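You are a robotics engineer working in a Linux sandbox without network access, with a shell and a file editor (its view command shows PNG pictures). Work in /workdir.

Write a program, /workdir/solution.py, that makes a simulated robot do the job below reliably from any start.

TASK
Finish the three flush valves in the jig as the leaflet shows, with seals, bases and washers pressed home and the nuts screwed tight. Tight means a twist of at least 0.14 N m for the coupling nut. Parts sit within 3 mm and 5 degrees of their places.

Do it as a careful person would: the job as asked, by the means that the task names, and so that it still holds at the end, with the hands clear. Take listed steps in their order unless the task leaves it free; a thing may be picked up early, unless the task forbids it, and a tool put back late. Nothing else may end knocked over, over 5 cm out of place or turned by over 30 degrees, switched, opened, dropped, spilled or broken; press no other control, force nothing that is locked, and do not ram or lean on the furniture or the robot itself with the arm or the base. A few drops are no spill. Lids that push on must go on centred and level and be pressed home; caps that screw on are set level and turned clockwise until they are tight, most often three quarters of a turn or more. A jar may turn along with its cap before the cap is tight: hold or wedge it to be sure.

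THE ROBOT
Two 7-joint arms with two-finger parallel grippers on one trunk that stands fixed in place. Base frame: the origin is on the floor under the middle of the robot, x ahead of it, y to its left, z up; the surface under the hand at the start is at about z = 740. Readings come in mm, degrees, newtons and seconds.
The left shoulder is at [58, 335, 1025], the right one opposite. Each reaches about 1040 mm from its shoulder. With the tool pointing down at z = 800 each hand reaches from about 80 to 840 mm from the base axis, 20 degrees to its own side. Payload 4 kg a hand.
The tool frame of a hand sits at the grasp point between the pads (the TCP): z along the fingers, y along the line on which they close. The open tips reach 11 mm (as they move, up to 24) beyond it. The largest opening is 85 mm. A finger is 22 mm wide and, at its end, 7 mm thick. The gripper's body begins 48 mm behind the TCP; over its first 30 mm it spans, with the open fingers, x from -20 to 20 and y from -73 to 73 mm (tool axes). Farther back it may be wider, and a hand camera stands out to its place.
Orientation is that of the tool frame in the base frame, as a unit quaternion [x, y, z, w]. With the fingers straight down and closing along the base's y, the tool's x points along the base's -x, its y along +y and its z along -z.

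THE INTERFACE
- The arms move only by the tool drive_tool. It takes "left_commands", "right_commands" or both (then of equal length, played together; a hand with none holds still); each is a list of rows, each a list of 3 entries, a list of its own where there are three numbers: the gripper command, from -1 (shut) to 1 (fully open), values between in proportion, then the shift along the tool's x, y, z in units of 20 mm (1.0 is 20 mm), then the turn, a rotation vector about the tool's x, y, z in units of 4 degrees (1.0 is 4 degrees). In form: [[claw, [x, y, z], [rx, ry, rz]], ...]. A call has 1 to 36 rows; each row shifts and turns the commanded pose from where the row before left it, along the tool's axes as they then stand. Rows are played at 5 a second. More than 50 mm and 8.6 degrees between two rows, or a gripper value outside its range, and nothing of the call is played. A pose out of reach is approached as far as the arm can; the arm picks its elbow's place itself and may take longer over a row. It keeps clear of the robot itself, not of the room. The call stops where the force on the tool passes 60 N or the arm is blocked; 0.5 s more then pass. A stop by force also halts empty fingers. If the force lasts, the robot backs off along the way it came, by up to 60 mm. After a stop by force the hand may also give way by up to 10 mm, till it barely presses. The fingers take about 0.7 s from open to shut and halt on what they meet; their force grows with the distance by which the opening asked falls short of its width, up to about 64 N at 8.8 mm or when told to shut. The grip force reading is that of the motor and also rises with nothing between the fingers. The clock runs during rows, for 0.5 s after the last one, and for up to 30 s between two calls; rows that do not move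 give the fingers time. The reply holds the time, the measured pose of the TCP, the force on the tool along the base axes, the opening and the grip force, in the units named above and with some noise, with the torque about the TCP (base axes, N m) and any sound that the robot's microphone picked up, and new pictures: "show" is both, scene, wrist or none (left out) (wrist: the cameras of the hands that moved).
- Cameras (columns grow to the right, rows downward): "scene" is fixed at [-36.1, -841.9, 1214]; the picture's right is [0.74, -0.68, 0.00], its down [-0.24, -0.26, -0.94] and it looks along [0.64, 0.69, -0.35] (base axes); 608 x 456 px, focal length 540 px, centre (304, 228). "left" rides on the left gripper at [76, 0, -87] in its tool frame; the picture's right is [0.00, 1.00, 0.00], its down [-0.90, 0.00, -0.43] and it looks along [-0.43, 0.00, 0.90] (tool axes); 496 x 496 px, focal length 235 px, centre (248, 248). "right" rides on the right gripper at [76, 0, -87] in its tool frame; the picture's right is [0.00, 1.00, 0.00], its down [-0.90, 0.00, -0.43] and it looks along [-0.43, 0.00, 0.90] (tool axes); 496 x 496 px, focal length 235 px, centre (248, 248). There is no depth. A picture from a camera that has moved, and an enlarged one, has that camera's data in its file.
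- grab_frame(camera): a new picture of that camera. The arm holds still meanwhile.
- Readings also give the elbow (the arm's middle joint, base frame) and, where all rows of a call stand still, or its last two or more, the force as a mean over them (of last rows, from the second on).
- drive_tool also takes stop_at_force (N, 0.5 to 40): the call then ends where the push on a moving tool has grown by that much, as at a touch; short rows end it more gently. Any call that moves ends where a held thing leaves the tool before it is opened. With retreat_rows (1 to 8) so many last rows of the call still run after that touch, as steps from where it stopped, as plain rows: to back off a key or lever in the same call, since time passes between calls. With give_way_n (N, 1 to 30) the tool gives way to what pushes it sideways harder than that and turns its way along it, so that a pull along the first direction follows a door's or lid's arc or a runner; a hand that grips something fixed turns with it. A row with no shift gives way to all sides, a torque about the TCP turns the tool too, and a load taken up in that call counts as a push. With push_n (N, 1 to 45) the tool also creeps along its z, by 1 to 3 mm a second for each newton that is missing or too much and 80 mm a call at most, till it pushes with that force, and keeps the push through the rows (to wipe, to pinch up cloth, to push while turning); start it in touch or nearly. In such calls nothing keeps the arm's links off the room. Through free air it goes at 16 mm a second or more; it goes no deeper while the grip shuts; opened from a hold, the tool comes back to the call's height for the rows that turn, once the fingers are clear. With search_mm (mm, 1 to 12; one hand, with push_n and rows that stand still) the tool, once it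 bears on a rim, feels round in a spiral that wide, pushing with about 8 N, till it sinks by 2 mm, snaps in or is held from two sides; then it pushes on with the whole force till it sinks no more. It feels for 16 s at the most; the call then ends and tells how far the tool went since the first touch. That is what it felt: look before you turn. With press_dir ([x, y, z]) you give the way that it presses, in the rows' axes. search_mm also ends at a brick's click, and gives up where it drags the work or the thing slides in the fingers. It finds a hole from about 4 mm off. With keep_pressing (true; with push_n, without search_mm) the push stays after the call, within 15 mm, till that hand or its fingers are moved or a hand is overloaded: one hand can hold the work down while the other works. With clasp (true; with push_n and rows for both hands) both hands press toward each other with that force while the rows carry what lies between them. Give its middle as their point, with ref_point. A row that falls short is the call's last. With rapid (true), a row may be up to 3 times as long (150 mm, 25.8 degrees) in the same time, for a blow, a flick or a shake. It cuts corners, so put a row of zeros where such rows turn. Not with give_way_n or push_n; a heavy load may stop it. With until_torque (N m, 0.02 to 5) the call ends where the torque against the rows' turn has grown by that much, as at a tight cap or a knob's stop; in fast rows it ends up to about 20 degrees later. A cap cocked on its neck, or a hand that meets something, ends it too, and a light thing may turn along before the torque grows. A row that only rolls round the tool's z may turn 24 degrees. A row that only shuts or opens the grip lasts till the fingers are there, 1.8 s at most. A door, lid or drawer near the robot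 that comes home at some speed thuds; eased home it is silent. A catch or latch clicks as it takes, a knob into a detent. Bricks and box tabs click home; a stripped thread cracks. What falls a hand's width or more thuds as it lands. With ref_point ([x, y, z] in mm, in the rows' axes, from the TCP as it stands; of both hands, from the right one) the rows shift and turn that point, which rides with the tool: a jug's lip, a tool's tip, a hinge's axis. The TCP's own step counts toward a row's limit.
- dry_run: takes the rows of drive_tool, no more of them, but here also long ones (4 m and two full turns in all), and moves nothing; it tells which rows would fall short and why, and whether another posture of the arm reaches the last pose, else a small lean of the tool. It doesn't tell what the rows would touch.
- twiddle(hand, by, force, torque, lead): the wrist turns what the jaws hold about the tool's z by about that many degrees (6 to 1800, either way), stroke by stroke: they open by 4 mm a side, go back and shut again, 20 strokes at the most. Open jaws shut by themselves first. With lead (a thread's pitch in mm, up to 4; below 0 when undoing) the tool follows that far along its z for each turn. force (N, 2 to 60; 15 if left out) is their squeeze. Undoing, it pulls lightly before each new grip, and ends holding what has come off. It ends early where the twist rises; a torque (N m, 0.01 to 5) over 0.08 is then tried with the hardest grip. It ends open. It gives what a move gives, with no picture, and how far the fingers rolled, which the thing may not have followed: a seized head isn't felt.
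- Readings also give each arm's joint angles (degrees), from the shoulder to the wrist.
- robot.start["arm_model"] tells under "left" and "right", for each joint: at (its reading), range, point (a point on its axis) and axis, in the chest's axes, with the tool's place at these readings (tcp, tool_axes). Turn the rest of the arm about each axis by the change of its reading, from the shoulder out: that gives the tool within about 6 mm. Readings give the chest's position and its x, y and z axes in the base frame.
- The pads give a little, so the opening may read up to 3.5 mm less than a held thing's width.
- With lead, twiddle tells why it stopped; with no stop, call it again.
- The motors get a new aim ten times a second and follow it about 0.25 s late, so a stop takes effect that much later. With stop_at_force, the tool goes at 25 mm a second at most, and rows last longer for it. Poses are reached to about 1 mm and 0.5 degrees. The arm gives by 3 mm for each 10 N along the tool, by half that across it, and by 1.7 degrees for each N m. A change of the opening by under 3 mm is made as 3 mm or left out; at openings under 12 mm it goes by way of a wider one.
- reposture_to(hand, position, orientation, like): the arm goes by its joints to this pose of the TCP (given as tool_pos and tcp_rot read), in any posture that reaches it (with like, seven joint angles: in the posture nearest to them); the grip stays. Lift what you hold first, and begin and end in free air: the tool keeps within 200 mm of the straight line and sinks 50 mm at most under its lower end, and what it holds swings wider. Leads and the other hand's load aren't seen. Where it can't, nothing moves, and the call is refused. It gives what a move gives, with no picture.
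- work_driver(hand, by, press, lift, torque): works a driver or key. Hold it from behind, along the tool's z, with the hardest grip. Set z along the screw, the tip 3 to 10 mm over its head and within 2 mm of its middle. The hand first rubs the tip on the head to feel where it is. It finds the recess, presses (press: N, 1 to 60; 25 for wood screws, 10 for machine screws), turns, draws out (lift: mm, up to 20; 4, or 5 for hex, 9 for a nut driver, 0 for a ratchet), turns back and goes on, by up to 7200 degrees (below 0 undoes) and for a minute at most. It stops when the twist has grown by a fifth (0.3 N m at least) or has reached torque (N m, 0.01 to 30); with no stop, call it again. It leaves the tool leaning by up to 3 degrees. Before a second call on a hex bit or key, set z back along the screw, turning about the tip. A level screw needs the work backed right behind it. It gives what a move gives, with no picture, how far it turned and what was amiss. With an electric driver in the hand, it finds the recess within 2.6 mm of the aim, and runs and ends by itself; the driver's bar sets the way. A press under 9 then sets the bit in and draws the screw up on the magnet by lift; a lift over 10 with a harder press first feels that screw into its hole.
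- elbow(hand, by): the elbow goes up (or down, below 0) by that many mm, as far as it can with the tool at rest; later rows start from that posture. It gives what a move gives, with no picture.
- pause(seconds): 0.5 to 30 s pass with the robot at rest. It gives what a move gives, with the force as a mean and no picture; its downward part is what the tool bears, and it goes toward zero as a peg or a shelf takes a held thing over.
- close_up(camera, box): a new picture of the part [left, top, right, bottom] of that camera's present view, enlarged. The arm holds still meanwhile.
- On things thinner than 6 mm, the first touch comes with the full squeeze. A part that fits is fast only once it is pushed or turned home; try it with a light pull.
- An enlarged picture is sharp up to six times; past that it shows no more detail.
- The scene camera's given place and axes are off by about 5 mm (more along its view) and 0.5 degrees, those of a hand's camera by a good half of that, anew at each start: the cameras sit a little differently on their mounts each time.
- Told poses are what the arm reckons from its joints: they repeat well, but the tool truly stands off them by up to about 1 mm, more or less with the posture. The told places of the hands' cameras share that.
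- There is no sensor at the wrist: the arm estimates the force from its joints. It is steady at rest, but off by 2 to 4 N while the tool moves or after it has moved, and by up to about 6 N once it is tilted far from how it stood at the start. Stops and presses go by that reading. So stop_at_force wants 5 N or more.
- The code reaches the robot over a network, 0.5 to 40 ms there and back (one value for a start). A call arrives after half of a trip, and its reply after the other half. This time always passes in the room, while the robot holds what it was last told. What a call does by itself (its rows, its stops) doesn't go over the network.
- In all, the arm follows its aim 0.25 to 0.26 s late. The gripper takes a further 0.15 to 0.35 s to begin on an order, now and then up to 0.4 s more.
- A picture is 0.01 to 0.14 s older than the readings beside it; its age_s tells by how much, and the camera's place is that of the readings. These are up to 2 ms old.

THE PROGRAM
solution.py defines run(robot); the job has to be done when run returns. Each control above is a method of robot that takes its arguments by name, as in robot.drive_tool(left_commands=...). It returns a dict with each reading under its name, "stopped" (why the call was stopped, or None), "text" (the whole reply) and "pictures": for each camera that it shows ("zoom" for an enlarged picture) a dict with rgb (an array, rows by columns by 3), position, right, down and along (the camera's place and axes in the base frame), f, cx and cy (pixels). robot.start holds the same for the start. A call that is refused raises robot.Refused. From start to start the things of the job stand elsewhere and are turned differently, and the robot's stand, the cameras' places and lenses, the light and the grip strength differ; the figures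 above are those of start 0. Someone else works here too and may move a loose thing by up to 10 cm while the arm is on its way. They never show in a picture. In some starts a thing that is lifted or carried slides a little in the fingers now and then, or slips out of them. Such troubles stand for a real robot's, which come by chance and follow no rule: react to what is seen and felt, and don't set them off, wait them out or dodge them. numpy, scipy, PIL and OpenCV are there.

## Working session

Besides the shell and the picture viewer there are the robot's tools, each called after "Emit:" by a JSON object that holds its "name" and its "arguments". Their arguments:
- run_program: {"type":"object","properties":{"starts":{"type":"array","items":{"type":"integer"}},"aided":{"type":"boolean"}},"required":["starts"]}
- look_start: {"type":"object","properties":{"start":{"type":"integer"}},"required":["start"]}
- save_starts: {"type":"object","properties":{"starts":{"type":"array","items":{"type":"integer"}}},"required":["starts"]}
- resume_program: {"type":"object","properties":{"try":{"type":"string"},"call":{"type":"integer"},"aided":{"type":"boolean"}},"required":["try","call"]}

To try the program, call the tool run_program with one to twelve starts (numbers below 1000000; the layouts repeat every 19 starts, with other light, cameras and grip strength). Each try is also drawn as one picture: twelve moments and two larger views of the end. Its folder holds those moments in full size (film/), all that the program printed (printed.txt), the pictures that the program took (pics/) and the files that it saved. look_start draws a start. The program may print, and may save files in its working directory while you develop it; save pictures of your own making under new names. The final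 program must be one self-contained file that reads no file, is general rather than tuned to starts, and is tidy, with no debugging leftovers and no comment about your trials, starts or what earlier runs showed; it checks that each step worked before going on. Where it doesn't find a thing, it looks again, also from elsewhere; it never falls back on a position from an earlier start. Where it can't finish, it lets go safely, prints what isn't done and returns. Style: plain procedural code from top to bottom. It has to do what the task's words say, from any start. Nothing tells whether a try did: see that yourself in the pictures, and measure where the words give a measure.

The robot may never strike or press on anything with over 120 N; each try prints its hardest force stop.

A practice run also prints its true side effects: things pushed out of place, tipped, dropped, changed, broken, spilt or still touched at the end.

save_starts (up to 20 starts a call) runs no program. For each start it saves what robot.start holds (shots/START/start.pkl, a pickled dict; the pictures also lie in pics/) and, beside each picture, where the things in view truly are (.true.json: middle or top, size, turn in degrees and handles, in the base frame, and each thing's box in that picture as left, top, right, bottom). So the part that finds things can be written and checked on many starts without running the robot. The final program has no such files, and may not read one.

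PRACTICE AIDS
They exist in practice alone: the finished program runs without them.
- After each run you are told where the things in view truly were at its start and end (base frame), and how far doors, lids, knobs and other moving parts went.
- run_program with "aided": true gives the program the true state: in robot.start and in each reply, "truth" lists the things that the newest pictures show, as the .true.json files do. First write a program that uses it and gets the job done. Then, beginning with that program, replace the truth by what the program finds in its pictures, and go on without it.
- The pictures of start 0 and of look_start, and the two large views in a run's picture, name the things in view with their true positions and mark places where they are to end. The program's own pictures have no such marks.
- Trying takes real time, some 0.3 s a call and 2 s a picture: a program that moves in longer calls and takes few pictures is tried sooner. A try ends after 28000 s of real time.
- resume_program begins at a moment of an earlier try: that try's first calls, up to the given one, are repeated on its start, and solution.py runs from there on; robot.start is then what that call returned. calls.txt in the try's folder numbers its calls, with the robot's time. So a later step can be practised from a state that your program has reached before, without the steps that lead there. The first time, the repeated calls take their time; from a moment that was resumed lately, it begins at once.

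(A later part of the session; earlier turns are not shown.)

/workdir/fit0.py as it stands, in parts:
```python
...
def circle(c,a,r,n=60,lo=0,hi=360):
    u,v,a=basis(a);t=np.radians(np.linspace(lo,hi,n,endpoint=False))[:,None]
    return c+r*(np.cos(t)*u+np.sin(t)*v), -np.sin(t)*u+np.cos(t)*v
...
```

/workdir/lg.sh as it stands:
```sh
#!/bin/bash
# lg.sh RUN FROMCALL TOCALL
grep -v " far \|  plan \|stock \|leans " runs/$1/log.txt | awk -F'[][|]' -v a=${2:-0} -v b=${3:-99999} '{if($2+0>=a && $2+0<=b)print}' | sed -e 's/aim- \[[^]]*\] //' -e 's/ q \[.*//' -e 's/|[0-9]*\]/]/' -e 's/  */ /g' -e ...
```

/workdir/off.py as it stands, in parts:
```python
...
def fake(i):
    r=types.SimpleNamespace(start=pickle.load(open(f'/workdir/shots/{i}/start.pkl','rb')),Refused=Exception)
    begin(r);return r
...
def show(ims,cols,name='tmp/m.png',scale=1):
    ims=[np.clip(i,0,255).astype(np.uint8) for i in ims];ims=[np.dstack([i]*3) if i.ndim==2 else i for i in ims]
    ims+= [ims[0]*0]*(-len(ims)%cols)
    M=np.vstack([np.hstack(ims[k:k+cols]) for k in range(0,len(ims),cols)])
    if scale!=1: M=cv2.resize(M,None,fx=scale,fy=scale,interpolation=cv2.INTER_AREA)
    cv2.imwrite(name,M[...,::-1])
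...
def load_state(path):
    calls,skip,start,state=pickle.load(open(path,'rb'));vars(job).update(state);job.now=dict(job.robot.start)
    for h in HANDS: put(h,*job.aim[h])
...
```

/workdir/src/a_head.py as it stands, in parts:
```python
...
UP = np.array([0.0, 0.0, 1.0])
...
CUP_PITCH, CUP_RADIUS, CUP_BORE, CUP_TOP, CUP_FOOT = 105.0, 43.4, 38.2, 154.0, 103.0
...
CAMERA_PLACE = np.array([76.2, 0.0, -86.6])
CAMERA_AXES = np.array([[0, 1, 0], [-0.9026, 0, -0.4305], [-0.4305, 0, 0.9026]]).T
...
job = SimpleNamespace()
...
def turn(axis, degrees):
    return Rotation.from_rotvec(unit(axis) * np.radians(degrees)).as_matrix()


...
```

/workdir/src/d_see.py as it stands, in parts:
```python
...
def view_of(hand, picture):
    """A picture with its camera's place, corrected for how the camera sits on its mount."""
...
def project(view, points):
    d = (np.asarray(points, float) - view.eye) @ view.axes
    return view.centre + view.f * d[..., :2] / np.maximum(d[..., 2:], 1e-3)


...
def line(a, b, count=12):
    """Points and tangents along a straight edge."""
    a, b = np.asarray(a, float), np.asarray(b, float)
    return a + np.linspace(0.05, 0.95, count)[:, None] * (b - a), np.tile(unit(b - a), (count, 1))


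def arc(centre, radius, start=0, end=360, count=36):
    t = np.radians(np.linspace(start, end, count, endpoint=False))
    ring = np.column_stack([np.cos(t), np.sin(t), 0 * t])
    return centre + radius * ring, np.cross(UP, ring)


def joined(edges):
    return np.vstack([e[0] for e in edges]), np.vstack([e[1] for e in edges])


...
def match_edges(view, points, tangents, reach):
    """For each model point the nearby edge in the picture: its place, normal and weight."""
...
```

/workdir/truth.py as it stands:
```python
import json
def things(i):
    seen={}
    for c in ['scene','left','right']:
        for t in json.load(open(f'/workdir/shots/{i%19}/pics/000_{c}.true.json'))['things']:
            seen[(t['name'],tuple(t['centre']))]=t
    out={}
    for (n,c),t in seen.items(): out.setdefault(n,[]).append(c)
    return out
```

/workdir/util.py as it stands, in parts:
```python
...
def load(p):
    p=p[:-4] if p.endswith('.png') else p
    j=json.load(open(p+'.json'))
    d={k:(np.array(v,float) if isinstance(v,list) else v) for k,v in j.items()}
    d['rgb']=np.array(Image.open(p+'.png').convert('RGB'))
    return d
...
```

View /workdir/tmp/m.png

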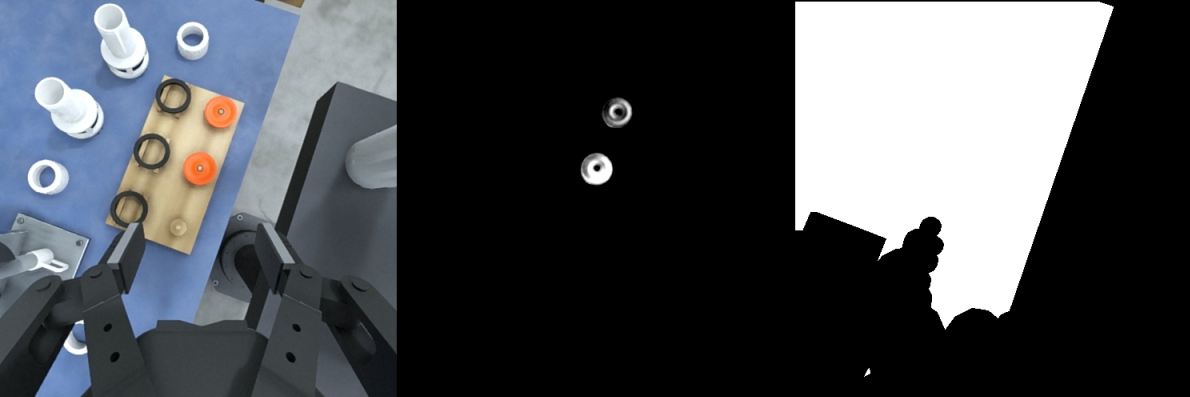

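```bash
cd /workdir && ./lg.sh 035_start9 372 405 190 | tail -32; echo; ./lg.sh 035_start9 468 495 190 | tail -24
```

```text
[372] grip 57 r [376.7 -131.2 774.6] hd 100 ln 25 F [1.3, -0.9, 0.2] w 57.40 ff 1.30
[378] travel r [441.4 208.9 1086.9] hd 25 ln 25 F [0.0, -0.5, 1.1] w 57.40 ff 0.80
[380] fit washer [444.8 211.6 1067.8] moved [-0.7 1.2 -0.2] axis [-1. 0.8] share 1.00 o66 TRUTH err [-0.2 1.6 -0.2] tilt 0 yaw -163.0
[380] hold [-3.1 -0.8 16.4] lean 24.6 roll -1.1
[381] fit base [499.4 236.1 960.3] moved [0.1 0.3 -0.8] axis [0.6 -0.1] share 0.79 o67 TRUTH err [-1.2 1. -1.2] tilt 1 yaw -122.0
[381] fit base [499.4 236.1 960.4] moved [-0.3 0. 0.] axis [0.6 -0.1] share 0.79 o68 TRUTH err [-1.2 1.1 -1.2] tilt 1 yaw -122.0
[381] fit base [499.4 236.1 960.4] moved [-0.3 0. 0.] axis [0.6 -0.1] share 0.79 o69 TRUTH err [-1.2 1.1 -1.2] tilt 1 yaw -122.0
[387] TROUBLE the washer does not go onto the left valve
[387] ===== fit_push left valve washer real 677
[388] travel r [438.7 217.9 1086.9] hd 15 ln 24 F [0.3, -0.6, 0.2] w 63.10 ff 29.50
[390] fit washer [441.8 220.4 1069.6] moved [-0.2 -0.1 2.9] axis [-1.9 -1.2] share 0.97 o70 TRUTH err [-0.3 1.3 0.6] tilt 1 yaw -174.0
[390] hold [-2.3 -0.8 13.6] lean 22.0 roll -0.5
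[391] fit base [499.5 236.2 960.5] moved [-0.2 0.1 0.1] axis [0.7 -0.] share 0.85 o71 TRUTH err [-1. 1.2 -1.] tilt 0 yaw -122.0
[391] fit base [499.6 236.2 960.4] moved [-0.3 0. -0.] axis [0.7 -0.] share 0.85 o72 TRUTH err [-1. 1.2 -1.1] tilt 0 yaw -122.0
[391] fit base [499.5 236.2 960.4] moved [-0.3 0. 0.] axis [0.7 -0.] share 0.85 o73 TRUTH err [-1. 1.2 -1.1] tilt 0 yaw -122.0
[396] lower 4.5 r [497.3 234.6 1016.4] hd 15 ln 22 F [0.9, 0.2, 1.3] w 63.10 ff 29.80
[396] press False r [497.3 234.6 1016.4] hd 15 ln 22 F [0.9, 0.2, 1.3] w 63.10 ff 29.80
[397] grip 78 r [497.3 234.6 1016.2] hd 15 ln 22 F [1.1, 0.3, 0.6] w 77.90 ff 0.00
[399] grip 50 r [501.7 236.9 1042.9] hd 15 ln 22 F [0.5, -0.4, -0.9] w 50.20 ff 0.10
[405] >> drive_tool heard: snap F [-1.1, -2.7, 27.1] 27

[470] travel r [440.3 0. 1085.9] hd 25 ln 25 F [0.9, 0.3, 0.3] w 57.80 ff 1.20
[472] fit washer [443.5 2. 1065.] moved [-0.7 1. -3.3] axis [2.3 1.1] share 0.99 o82 TRUTH err [-0.4 1.1 -2.] tilt 0 yaw -155.0
[472] hold [-4.3 -0.8 18.3] lean 27.5 roll 0.0
[473] fit base [500. 26.9 960.3] moved [0.9 0.6 -1.1] axis [1. 0.4] share 0.85 o83 TRUTH err [-0.3 1.1 -1.2] tilt 1 yaw -28.0
[473] fit base [499.9 26.9 960.3] moved [-0.3 -0. 0.] axis [1. 0.4] share 0.85 o84 TRUTH err [-0.3 1.1 -1.2] tilt 1 yaw -28.0
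[473] fit base [499.9 26.9 960.3] moved [-0.3 -0. -0.] axis [1. 0.4] share 0.85 o85 TRUTH err [-0.3 1.1 -1.2] tilt 1 yaw -28.0
[479] TROUBLE the washer does not go onto the right valve
[479] ===== fit_push right valve washer real 805
[480] travel r [443.2 -0.5 1089.2] hd 25 ln 27 F [0.8, -0.4, 0.1] w 63.80 ff 31.40
[482] fit washer [446.7 2.6 1070.6] moved [-0.4 0.2 3.1] axis [-2.6 -1.9] share 1.00 o86 TRUTH err [-0.4 1.5 -0.4] tilt 3 yaw -154.0
[482] hold [-3.4 -1.1 15.3] lean 23.5 roll 0.8
[483] fit base [499.9 27. 960.6] moved [-0.5 0.1 0.3] axis [0.9 0.3] share 0.88 o87 TRUTH err [-0.4 1.2 -0.9] tilt 1 yaw -28.0
[483] fit base [499.9 27. 960.6] moved [-0.3 0.1 0.] axis [0.9 0.3] share 0.88 o88 TRUTH err [-0.4 1.2 -0.9] tilt 1 yaw -28.0
[483] fit base [499.9 27. 960.6] moved [-0.3 0.1 0.] axis [0.9 0.3] share 0.88 o89 TRUTH err [-0.4 1.2 -0.9] tilt 1 yaw -28.0
[488] lower 2.7 r [499.1 26.5 1016.6] hd 25 ln 23 F [0.8, -0.3, 1.4] w 63.80 ff 31.50
[488] press False r [499.1 26.5 1016.6] hd 25 ln 23 F [0.8, -0.3, 1.4] w 63.80 ff 31.50
[489] grip 78 r [499.7 25.8 1016.6] hd 25 ln 23 F [0.7, 0.1, -0.1] w 77.90 ff 0.10
[491] grip 50 r [501.4 27.1 1043.] hd 25 ln 23 F [0.5, -0.2, -0.3] w 50.20 ff 0.10
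```

```bash
cd /workdir && grep -h "^\[38[2-7]|\|^\[47[4-9]|" runs/035_start9/log.txt | cut -c1-250; sed -n '383,389p' runs/035_start9/calls.txt | cut -c1-250; for r in 035_start9 035_start0; do grep -h "lower\|grip 57" runs/$r/log.txt | sed -e 's/aim- \[[^]]*\] //' -e 's/ q \[.*//' | grep "w 5[5-9]\|w 6[0-5]" | cut -c1-130; done
```

```text
[386|655]    >> drive_tool stopped in row 5 (right hand): the force on the tool changed by as much as was asked; the commanded pose now lies on the row's line, as far along as the tool got F [0.3, 0.7, 0.8] 
[387|657] TROUBLE the washer does not go onto the left valve
[387|657] ===== fit_push left valve washer real 677
[478|797]    >> drive_tool stopped in row 6 (right hand): the force on the tool changed by as much as was asked; the commanded pose now lies on the row's line, as far along as the tool got F [1.2, -1.2, -0.2] 
[479|799] TROUBLE the washer does not go onto the right valve
[479|799] ===== fit_push right valve washer real 805
383 652.9 s drive_tool
384 653.6 s drive_tool
385 654.6 s pause
386 656.1 s drive_tool
387 657.2 s drive_tool
388 658.9 s reposture_to
389 659.9 s pause
[183|348] lower 0.7 r [494.9 233.4 999.4] hd 25 ln 27 F [1.2, -0.5, 1.1] w 57.80 ff 48.20
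[214|397] lower 0.8 r [ 495.   128.3 1000.4] hd 25 ln 26 F [-0.5, -0.5, 2.2] w 56.60 ff 48.40
[245|450] lower 1.2 r [497.2  23.7 998.9] hd 25 ln 26 F [-0.2, 0.3, 0.3] w 57.80 ff 48.00
[372|634] grip 57 r [ 376.7 -131.2  774.6] hd 100 ln 25 F [1.3, -0.9, 0.2] w 57.40 ff 1.30
[396|670] lower 4.5 r [ 497.3  234.6 1016.4] hd 15 ln 22 F [0.9, 0.2, 1.3] w 63.10 ff 29.80
[426|712] grip 57 r [ 381.6 -238.8  774.4] hd 108 ln 25 F [0.8, -0.9, 1.6] w 57.80 ff 1.20
[438|737] lower 3.3 r [ 497.3  132.6 1017.6] hd 25 ln 24 F [-0.3, 0.2, 1.2] w 63.50 ff 29.30
[465|777] grip 57 r [ 384.6 -346.5  773.9] hd 92 ln 25 F [1.3, 0.2, 0.1] w 57.80 ff 1.40
[488|811] lower 2.7 r [ 499.1   26.5 1016.6] hd 25 ln 23 F [0.8, -0.3, 1.4] w 63.80 ff 31.50
[541|897] lower 5.5 r [ 497.2   23.7 1063.3] hd 45 ln 25 F [0.6, -1.6, 1.0] w 58.10 ff 48.60
[657|1121] lower 6.3 r [ 483.8  120.7 1063.8] hd 45 ln 27 F [1.2, 0.6, -0.4] w 57.80 ff 48.40
[188|360] lower 0.6 r [645.4 183.3 999.2] hd 25 ln 31 F [-1.2, 0.8, 7.3] w 57.60 ff 49.90
[223|411] lower -0.9 r [645.4  63.4 998.7] hd 25 ln 29 F [-2.4, -1.9, 7.3] w 56.90 ff 49.30
[257|463] lower 0.9 r [645.5 -26.5 999.4] hd 25 ln 28 F [0.0, 0.6, 2.9] w 57.60 ff 55.90
[384|641] grip 57 r [ 520.7 -157.2  774.3] hd 73 ln 30 F [-0.4, 2.4, 0.8] w 58.10 ff 1.90
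[396|662] lower 4.6 r [ 648.6  179.5 1018.7] hd 35 ln 29 F [-0.9, -0.6, 0.8] w 63.10 ff 29.10
[425|698] grip 57 r [ 517.9 -263.4  774.8] hd 73 ln 25 F [1.0, 0.5, 3.7] w 57.10 ff 1.50
[449|738] lower 6.6 r [ 646.    66.7 1016.5] hd 55 ln 26 F [-1.0, 0.5, 3.1] w 63.10 ff 32.00
[476|774] grip 57 r [ 514.7 -371.   774.4] hd 72 ln 25 F [-0.5, 1.0, 1.4] w 57.10 ff 1.70
[488|796] lower 4.5 r [ 650.1  -28.5 1018.1] hd 25 ln 23 F [0.3, 0.3, 2.1] w 63.10 ff 33.50
[538|877] lower 5.7 r [ 650.4  -24.8 1063.6] hd 45 ln 21 F [-0.6, 0.3, 0.0] w 57.60 ff 61.40
[645|1082] lower 5.8 r [ 641.3   74.6 1062.1] hd 45 ln 24 F [0.5, 1.1, 1.7] w 57.60 ff 62.10
[754|1293] lower 5.3 r [ 652.1  177.8 1062. ] hd 45 ln 38 F [-0.8, -0.2, 2.9] w 58.10 ff 61.70
```

```bash
cd /workdir && ./lg.sh 035_start9 630 740 170 | grep -v "stroke [0-9]" | head -60; grep -h " stroke " runs/035_start9/log.txt | sed -n '14,32p' | cut -c1-100
```

```text
[631] grip 0 r [539. -93.2 764.1] hd 20 ln 25 F [0.8, 0.1, -0.2] w 57.80 ff 48.10
[636] travel r [430.2 -440. 1099.9] hd 0 ln 18 F [0.4, -1.5, 0.2] w 57.80 ff 48.40
[642] grip 61 l [411.3 77.2 810.8] hd 32 ln 49 F [2.4, 1.9, 0.0] w 60.80 ff 0.00
[642] travel l [411.3 77.2 810.8] hd 32 ln 49 F [2.4, 1.9, 0.0] w 60.80 ff 0.00
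[645] grip 0 l [461. 108.9 781.4] hd 32 ln 49 F [2.2, 2.8, 1.4] w 4.90 ff 46.80
[649] travel r [457.5 87.5 1093.3] hd 45 ln 25 F [0.4, -1.3, -0.2] w 57.80 ff 48.70
[651] fit nut [460.5 91.4 1069.2] moved [0.2 1.4 0.8] axis [-0.3 -1.9] share 0.69 o103 TRUTH err [-0.5 2.1 0.2] tilt 1 yaw -38.0
[651] hold [-0.6 -0.4 12.2] lean 23.0 roll 0.6
[652] fit base [489.4 126.9 961.3] moved [-11.5 -4.7 1.1] axis [3.4 -0.3] share 0.56 o104 TRUTH err [0.9 2.6 -0.3] tilt 5 yaw 164.0
[652] fit base [492.5 128. 961.6] moved [-2.3 -0.1 0.4] axis [-3.7 -2.9] share 0.99 o105 TRUTH err [-1.1 1.9 -0.] tilt 5 yaw 164.0
[652] fit base [492.5 128. 961.6] moved [0.1 0.7 0.1] axis [-3.7 -2.9] share 0.99 o106 TRUTH err [-1.2 1.9 0.] tilt 5 yaw 164.0
[657] lower 6.3 r [483.8 120.7 1063.8] hd 45 ln 27 F [1.2, 0.6, -0.4] w 57.80 ff 48.40
[657] strokes (np.int64(75), np.int64(-25))
[702] >> drive_tool stopped in row 5 (right hand): the torque grew by the amount asked F [1.6, -0.7, 1.5] 
[707] >> drive_tool stopped in row 3 (right hand): the torque grew by the amount asked F [1.2, -0.1, -0.8] 
[712] >> drive_tool stopped in row 3 (right hand): the torque grew by the amount asked F [0.2, -1.2, 0.8] 
[716] grip 45 l [460.9 109.2 781.6] hd 29 ln 49 F [2.0, 2.3, 0.1] w 44.80 ff 0.00
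[719] travel l [382.8 94.1 853.3] hd 23 ln 45 F [1.5, 2.1, -0.2] w 44.80 ff 0.10
[722] fit nut [483.7 124.2 1030.2] moved [-4.1 -0. -3.2] axis [-3.7 -2.3] share 0.16 o107 TRUTH err [-9.9 -4.2 -1.8] tilt 3 yaw -57.0
[722] TROUBLE the nut is not seen on the middle valve
[722] ===== fit_nut middle valve real 1481
[727] travel r [430.3 -440.2 1100.2] hd 0 ln 18 F [-0.4, -0.7, 0.1] w 78.70 ff 0.10
[729] grip 61 l [415.7 80. 807.1] hd 32 ln 53 F [0.7, 2.5, 0.3] w 60.80 ff 0.00
[729] travel l [415.7 80. 807.1] hd 32 ln 53 F [0.7, 2.5, 0.3] w 60.80 ff 0.00
[732] grip 0 l [467.1 112.7 780.9] hd 33 ln 54 F [0.6, 1.8, 1.4] w 4.90 ff 46.20
[732] strokes (np.int64(75), np.int64(-25))
[735] travel r [479.3 119.8 1106.4] hd 25 ln 29 F [0.4, -0.7, -0.6] w 78.70 ff 0.00
[737] fit nut [486.6 120.5 1032.7] moved [-1. -3.6 -3.7] axis [-3.6 -2.2] share 0.25 o108 TRUTH err [-9. -4.9 0.7] tilt 3 yaw -53.0
[737] TROUBLE the nut is not seen on the middle valve
[738] grip 45 l [467. 112.7 780.9] hd 32 ln 53 F [1.0, 2.2, 1.7] w 44.80 ff 0.10
[740] ===== fit_nut middle valve real 1514
[659|1125] stroke 70.22 0.06 5.61 [ 481.6  123.3 1061.6] 4.90
[663|1135] stroke 170.36 0.09 5.05 [ 481.7  125.5 1060.8] 4.90
[667|1145] stroke 270.40 0.02 4.50 [ 481.7  125.9 1059.5] 4.90
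[671|1155] stroke 370.80 0.17 3.94 [ 481.9  125.2 1059.4] 4.90
[675|1164] stroke 471.11 -0.18 3.38 [ 482.1  126.  1059.4] 4.90
[679|1174] stroke 570.88 0.09 2.83 [ 481.9  125.5 1057.1] 4.90
[683|1185] stroke 670.64 0.07 2.27 [ 481.4  125.8 1058.4] 4.90
[687|1194] stroke 770.86 -0.08 1.72 [ 483.3  126.3 1057.6] 4.90
[691|1205] stroke 870.98 0.12 1.16 [ 481.9  125.7 1057.2] 4.90
[695|1215] stroke 970.57 0.04 0.61 [ 482.6  126.8 1055.9] 4.90
[699|1225] stroke 1070.20 -0.08 0.05 [ 481.8  126.  1055.4] 4.90
[704|1234] stroke 1089.10 0.18 0 [ 484.5  120.  1057.8] 4.90
[709|1240] stroke 1096.71 0.38 0 [ 484.6  120.1 1057.7] 5.30
[714|1246] stroke 1104.03 0.40 0 [ 481.   124.6 1057.8] 5.30
```

```bash
cd /workdir && ls runs/035_start14/pics | grep png | head -20 | tr '\n' ' '; cat runs/035_start14/pics/034_right.json | head -c 700; echo; python3 -c "
from truth import *
t=things(14)
print(list(t)); print(t.get('assembly jig') or [v for k,v in t.items() if 'jig' in k])" | cut -c1-900
```

```text
000_left.png 000_right.png 000_scene.png 006_left.png 013_right.png 019_left.png 030_right.png 034_right.png 045_left.png 049_zoom.png 063_zoom.png 072_zoom.png 081_zoom.png 090_zoom.png 097_zoom.png {"position": [476.1, -74.1, 1082.2], "right": [0.3359, -0.9419, -0.0022], "down": [-0.9419, -0.3358, 0.0082], "along": [-0.0084, -0.0006, -1.0], "f": 235.2, "cx": 248.0, "cy": 248.0, "age_s": 0.045}
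['unsealed flush valve', 'orange seal', 'valve base', 'rubber washer', 'coupling nut', 'seal board']
[]
```

View /workdir/runs/035_start14/pics/034_right.png

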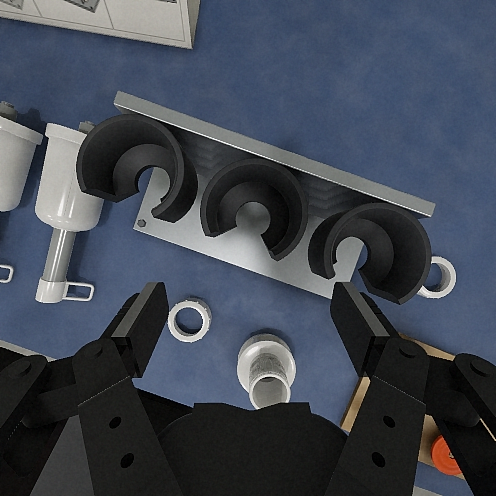

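```bash
cd /workdir && cat >> off.py <<'E'
import json
JIG={0:(650,80),1:(500,30),2:(600,30),3:(500,30),4:(600,80),5:(500,30),6:(550,130),7:(550,-20),8:(600,-20),9:(500,130),10:(500,30),11:(550,-70),12:(500,-20),13:(600,30),14:(500,-70),15:(650,30),16:(650,30),17:(550,30),18:(550,30)}
def picview(path,hand,w=85):
    d=json.load(open(path[:-4]+'.json'));d={k:np.array(v) if isinstance(v,list) else v for k,v in d.items()}
    d['rgb']=cv2.imread(path)[...,::-1]
    A=np.column_stack([d[k] for k in('right','down','along')]);R=Rotation.from_matrix(A@CAMERA_AXES.T).as_matrix()
    job.now=dict(job.now);job.now[hand+'_tool_pos']=d['position']-R@CAMERA_PLACE;job.now[hand+'_tcp_rot']=Rotation.from_matrix(R).as_quat();job.now[hand+'_width']=w
    return view_of(hand,d)
def draw(v,pts,s=2,gamma=0.6,col=(255,0,0),crop=None):
    im=cv2.resize((255*(v.rgb/255)**gamma).astype(np.uint8),None,fx=s,fy=s,interpolation=cv2.INTER_CUBIC)
    for u,w in project(v,pts)*s:
        if abs(u)<5000 and abs(w)<5000: cv2.circle(im,(int((u-.5)*16),int((w-.5)*16)),16,col,-1,cv2.LINE_AA,4)
    return im if crop is None else im[crop[1]*s:crop[3]*s,crop[0]*s:crop[2]*s]
E
cat > t1.py <<'E'
exec(open('off.py').read()); fake(14)
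load_state('runs/035_start14/state_29.pkl')
v=picview('runs/035_start14/pics/034_right.png','right')
o=np.array([500,-70,740.])
middles = [np.array([0, k * CUP_PITCH, 0]) for k in (-1, 0, 1)]
edges = [arc(m + z * UP, r, -130, 135, 24) for m in middles for r,z in ((CUP_RADIUS,CUP_TOP), (CUP_BORE,CUP_TOP),(17.5,103))]
edges+=[line((x,-158,z),(x,158,z),30) for x,z in((-60.5,7.5),(43.4,154),(55,154))]
show([draw(v,o+joined(edges)[0],3,crop=(60,70,460,330))],1)
E
python3 t1.py
```

```text
(no output)
```

View /workdir/tmp/m.png

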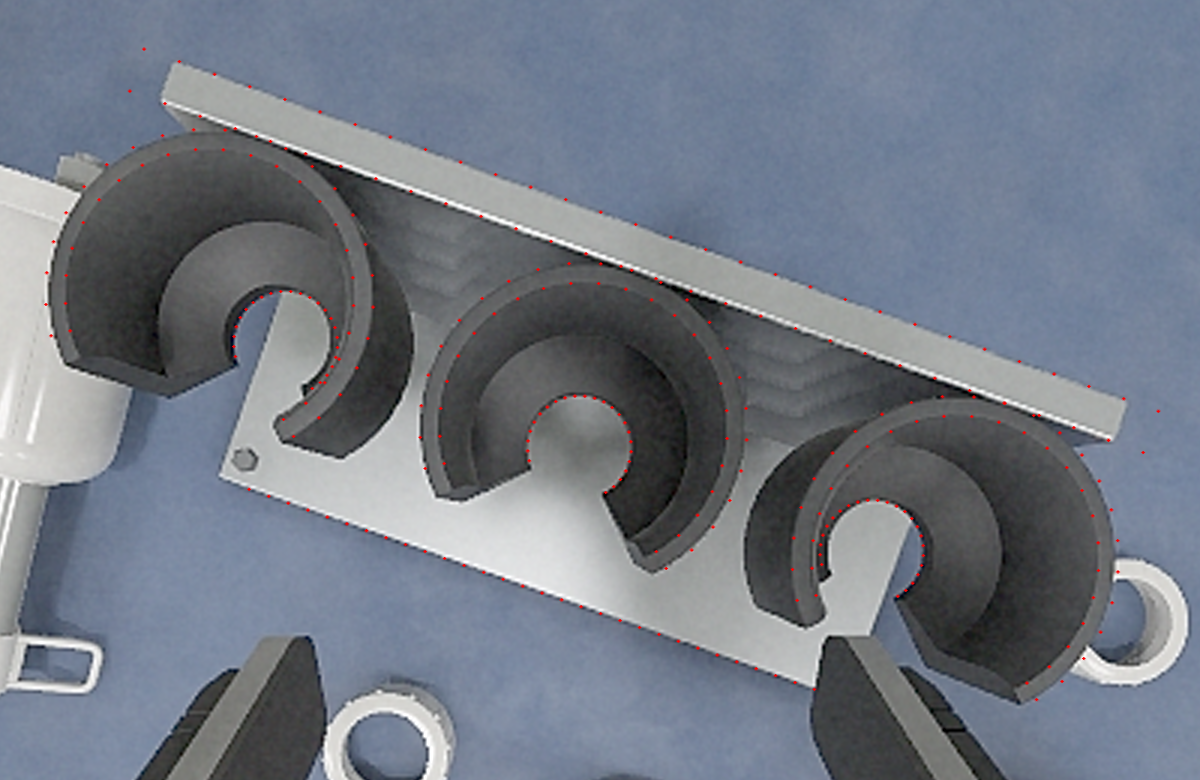

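```bash
cd /workdir && grep -h "fit hanging" runs/035*/log.txt | cut -c1-170 | sed -e 's/  */ /g' | head -30; cat > t1.py <<'E'
exec(open('off.py').read())
import re
views=[]
for s in (0,6,9,14):
    fake(s);st0=sorted(glob.glob(f'runs/035_start{s}/state_*.pkl'),key=lambda p:int(re.findall(r'(\d+)\.pkl',p)[0]))[0]
    load_state(st0)
    ps=sorted(glob.glob(f'runs/035_start{s}/pics/0[0-4]*_right.png'))
    ls=sorted(glob.glob(f'runs/035_start{s}/pics/0[0-2]*_left.png'))
    o=np.array([*JIG[s],740.])
    print(s,ps[3],ls[2],job.stacks[1].cup)
    views+=[(picview(ps[3],'right'),o),(picview(ls[2],'left'),o)]
pickle.dump(views,open('tmp/jigviews.pkl','wb'))
show([v.rgb for v,o in views],4,scale=.6)
E
python3 t1.py
```

```text
[46|104] fit hanging valve [ 652.3 -29.3 1114.3] moved [ 0.5 -1. -0.3] axis [-0.3 0.8] share 0.78 o2 TRUTH err [ 1.3 -0.3 -0.7] tilt 1 yaw -160.0
[83|171] fit hanging valve [ 653.7 75.7 1114.8] moved [ 1.1 -1.2 -0. ] axis [-0. 0.7] share 0.76 o11 TRUTH err [ 0.7 -0.3 -0.2] tilt 0 yaw -161.0
[118|227] fit hanging valve [ 654.1 180.5 1114.1] moved [ 0.8 -1.5 -0.4] axis [0.1 0.5] share 0.74 o20 TRUTH err [ 1.1 -0.5 -0.9] tilt 0 yaw -161.0
[124|241] fit hanging valve [ 653.4 182. 1114.6] moved [ 0.3 0.2 -0. ] axis [-0.1 -0.1] share 0.74 o21 TRUTH err [ 1.4 -0. -0.4] tilt 0 yaw -161.0
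[131|256] fit hanging valve [ 653.2 181.9 1114.5] moved [-0.1 -0.1 -0. ] axis [-0.1 0. ] share 0.75 o22 TRUTH err [ 1.2 -0.1 -0.5] tilt 0 yaw -161.0
[139|279] fit hanging valve [ 653.2 186.2 1122.6] moved [-0.4 2.2 7.9] axis [-0. -2.4] share 0.27 o23 TRUTH err [ 3.2 16.2 -3.4] tilt 17 yaw -158.0
[139|279] fit hanging valve [ 650.8 169.2 1125.7] moved [ -2.7 -14.8 10.9] axis [ 2.7 16.3] share 0.50 o24 TRUTH err [ 0.8 -0.8 -0.3] tilt 17 yaw -158.0
[146|296] fit hanging valve [ 653.9 181.7 1115. ] moved [ 0.2 -0. 0.1] axis [-0.2 0.2] share 0.71 o25 TRUTH err [ 1.9 -0.3 -1. ] tilt 0 yaw -152.0
[48|112] fit hanging valve [ 500.3 -171.3 1115.9] moved [-0.8 -1.4 1. ] axis [0.2 0.7] share 0.76 o2 TRUTH err [-0.7 -1.3 0.9] tilt 0 yaw -160.0
[55|127] fit hanging valve [ 501.2 -170.4 1115.2] moved [ 0.3 0.1 -0.1] axis [-0.2 0. ] share 0.76 o3 TRUTH err [-0.8 -0.4 0.2] tilt 1 yaw -160.0
[62|141] fit hanging valve [ 500.4 -169.9 1114.5] moved [ 0.1 -0.1 -0.3] axis [ 0.2 -0.2] share 0.78 o4 TRUTH err [-0.6 -0.9 0.5] tilt 1 yaw -160.0
[69|156] fit hanging valve [ 500.6 -170.4 1115.6] moved [-0.3 -0.1 0.4] axis [0. 0.3] share 0.77 o5 TRUTH err [-1.4 -1.4 0.6] tilt 1 yaw -160.0
[75|170] fit hanging valve [ 500.6 -170.4 1114.5] moved [-0.1 -0. -0.2] axis [-0. 0.2] share 0.77 o6 TRUTH err [-1.4 -1.4 0.5] tilt 1 yaw -160.0
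[47|108] fit hanging valve [ 549.4 21.7 1115.9] moved [-0.7 -3. 0.8] axis [0.6 2.2] share 0.75 o2 TRUTH err [-0.6 -0.3 0.9] tilt 2 yaw -159.0
[85|178] fit hanging valve [ 549.7 128.2 1115.7] moved [-0.4 -1.1 0.7] axis [-0.2 0.7] share 0.77 o11 TRUTH err [-0.3 -0.8 0.7] tilt 0 yaw -160.0
[115|234] fit hanging valve [ 548.9 233.4 1116.2] moved [-0.9 -1.3 1.1] axis [-0.2 0.4] share 0.72 o18 TRUTH err [-1.1 -0.6 0.2] tilt 0 yaw -160.0
[48|107] fit hanging valve [ 500.8 27.1 1115.9] moved [-0.2 -1.4 1.4] axis [0.2 0.3] share 0.78 o2 TRUTH err [-0.2 0.1 0.9] tilt 0 yaw -160.0
[55|122] fit hanging valve [ 501.2 28.8 1114.3] moved [ 0. 0. -0.4] axis [ 0.1 -0.2] share 0.80 o3 TRUTH err [-0.8 -0.2 0.3] tilt 1 yaw -160.0
[94|193] fit hanging valve [ 499.8 131.5 1116.4] moved [-0.6 -1.9 1.5] axis [-0.2 0.5] share 0.79 o12 TRUTH err [-0.2 -0.5 0.4] tilt 0 yaw -161.0
[101|207] fit hanging valve [ 500.8 133.2 1114.7] moved [ 0. 0.1 -0.2] axis [ 0. -0.] share 0.78 o13 TRUTH err [-0.2 -0.8 0.7] tilt 1 yaw -160.0
[131|262] fit hanging valve [ 498.9 236.4 1115.9] moved [-0.7 -1.5 1.1] axis [-0.1 0.8] share 0.77 o20 TRUTH err [-1.1 -0.6 0.9] tilt 0 yaw -160.0
[138|276] fit hanging valve [ 500. 238.8 1115.1] moved [-0.2 -0.1 -0.1] axis [ 0.1 -0.3] share 0.80 o21 TRUTH err [-1. -0.2 0.1] tilt 1 yaw -160.0
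0 runs/035_start0/pics/031_right.png runs/035_start0/pics/016_left.png {'left': array([652.4,  76.7, 740. ]), 'right': array([649.2,  79.2, 740. ])}
6 runs/035_start6/pics/033_right.png runs/035_start6/pics/018_left.png {'left': array([550.1, 129.7, 740. ]), 'right': array([550.7, 130.1, 740. ])}
9 runs/035_start9/pics/034_right.png runs/035_start9/pics/019_left.png {'left': array([500.6, 133.4, 740. ]), 'right': array([499.1, 131.2, 740. ])}
14 runs/035_start14/pics/034_right.png runs/035_start14/pics/019_left.png {'left': array([500.7, -65.3, 740. ]), 'right': array([501.5, -64.8, 740. ])}
```

View /workdir/tmp/m.png

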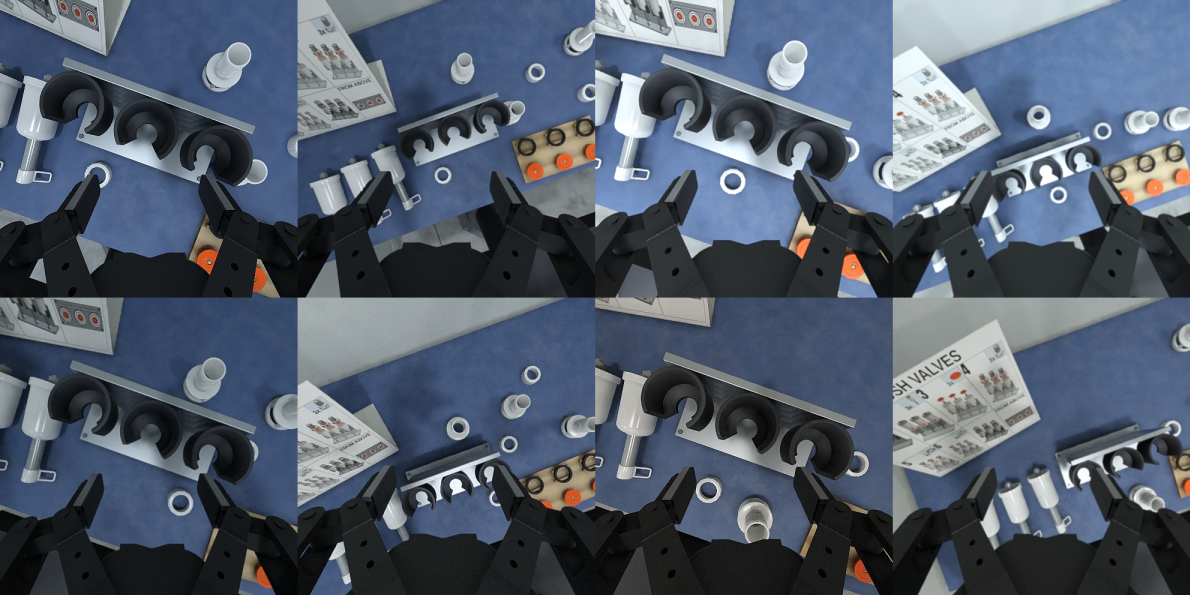

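```bash
cd /workdir && cat > t1.py <<'E'
exec(open('off.py').read()); fake(0)
V=pickle.load(open('tmp/jigviews.pkl','rb'))[::2]
middles = [np.array([0, k * CUP_PITCH, 0]) for k in (-1, 0, 1)]
def model(p):
    R,zt,rh,zh,xw,zw,yw,xf,xi=p
    e=[arc(m+zt*UP,R,-130,135,40) for m in middles]+[arc(m+zh*UP,rh,-120,130,20) for m in middles]
    e+=[line((xw,-yw,zw),(xw,yw,zw),30),line((xf,-110,8),(xf,110,8),24)]+[line((44,s*yw,zw),(55,s*yw,zw),4) for s in(-1,1)]
    return joined(e)
p0=np.array([43.4,154,17.5,103,55,154,134,-60.5,43.4]);x=np.zeros(9+3*len(V))
def pts(x,i):
    P,T=model(p0+x[:9]);return V[i][1]+np.r_[x[9+3*i:11+3*i],0]+P@turn(UP,x[11+3*i]).T,T
for reach in(4,3,2,2):
    ms=[match_edges(V[i][0],*pts(x,i),reach) for i in range(len(V))]
    def res(y): return np.concatenate([((project(V[i][0],pts(y,i)[0])-ms[i][0])*ms[i][1]).sum(1)*ms[i][2] for i in range(len(V))]+[y[:9]*.1,y[9:]*.3])
    x=least_squares(res,x,loss='soft_l1',f_scale=.5).x
np.set_printoptions(precision=2)
print(p0+x[:9]);print(x[9:].reshape(-1,3));print(np.std(res(x)))
E
python3 t1.py
```

```text
[ 43.18 153.05  16.55 105.25  54.19 154.53 133.35 -59.92  43.4 ]
[[-0.46 -0.8   0.05]
 [ 1.04  0.03 -0.03]
 [-0.65  1.2  -0.03]
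 [ 0.18  0.14 -0.03]]
0.44803939559039746
```

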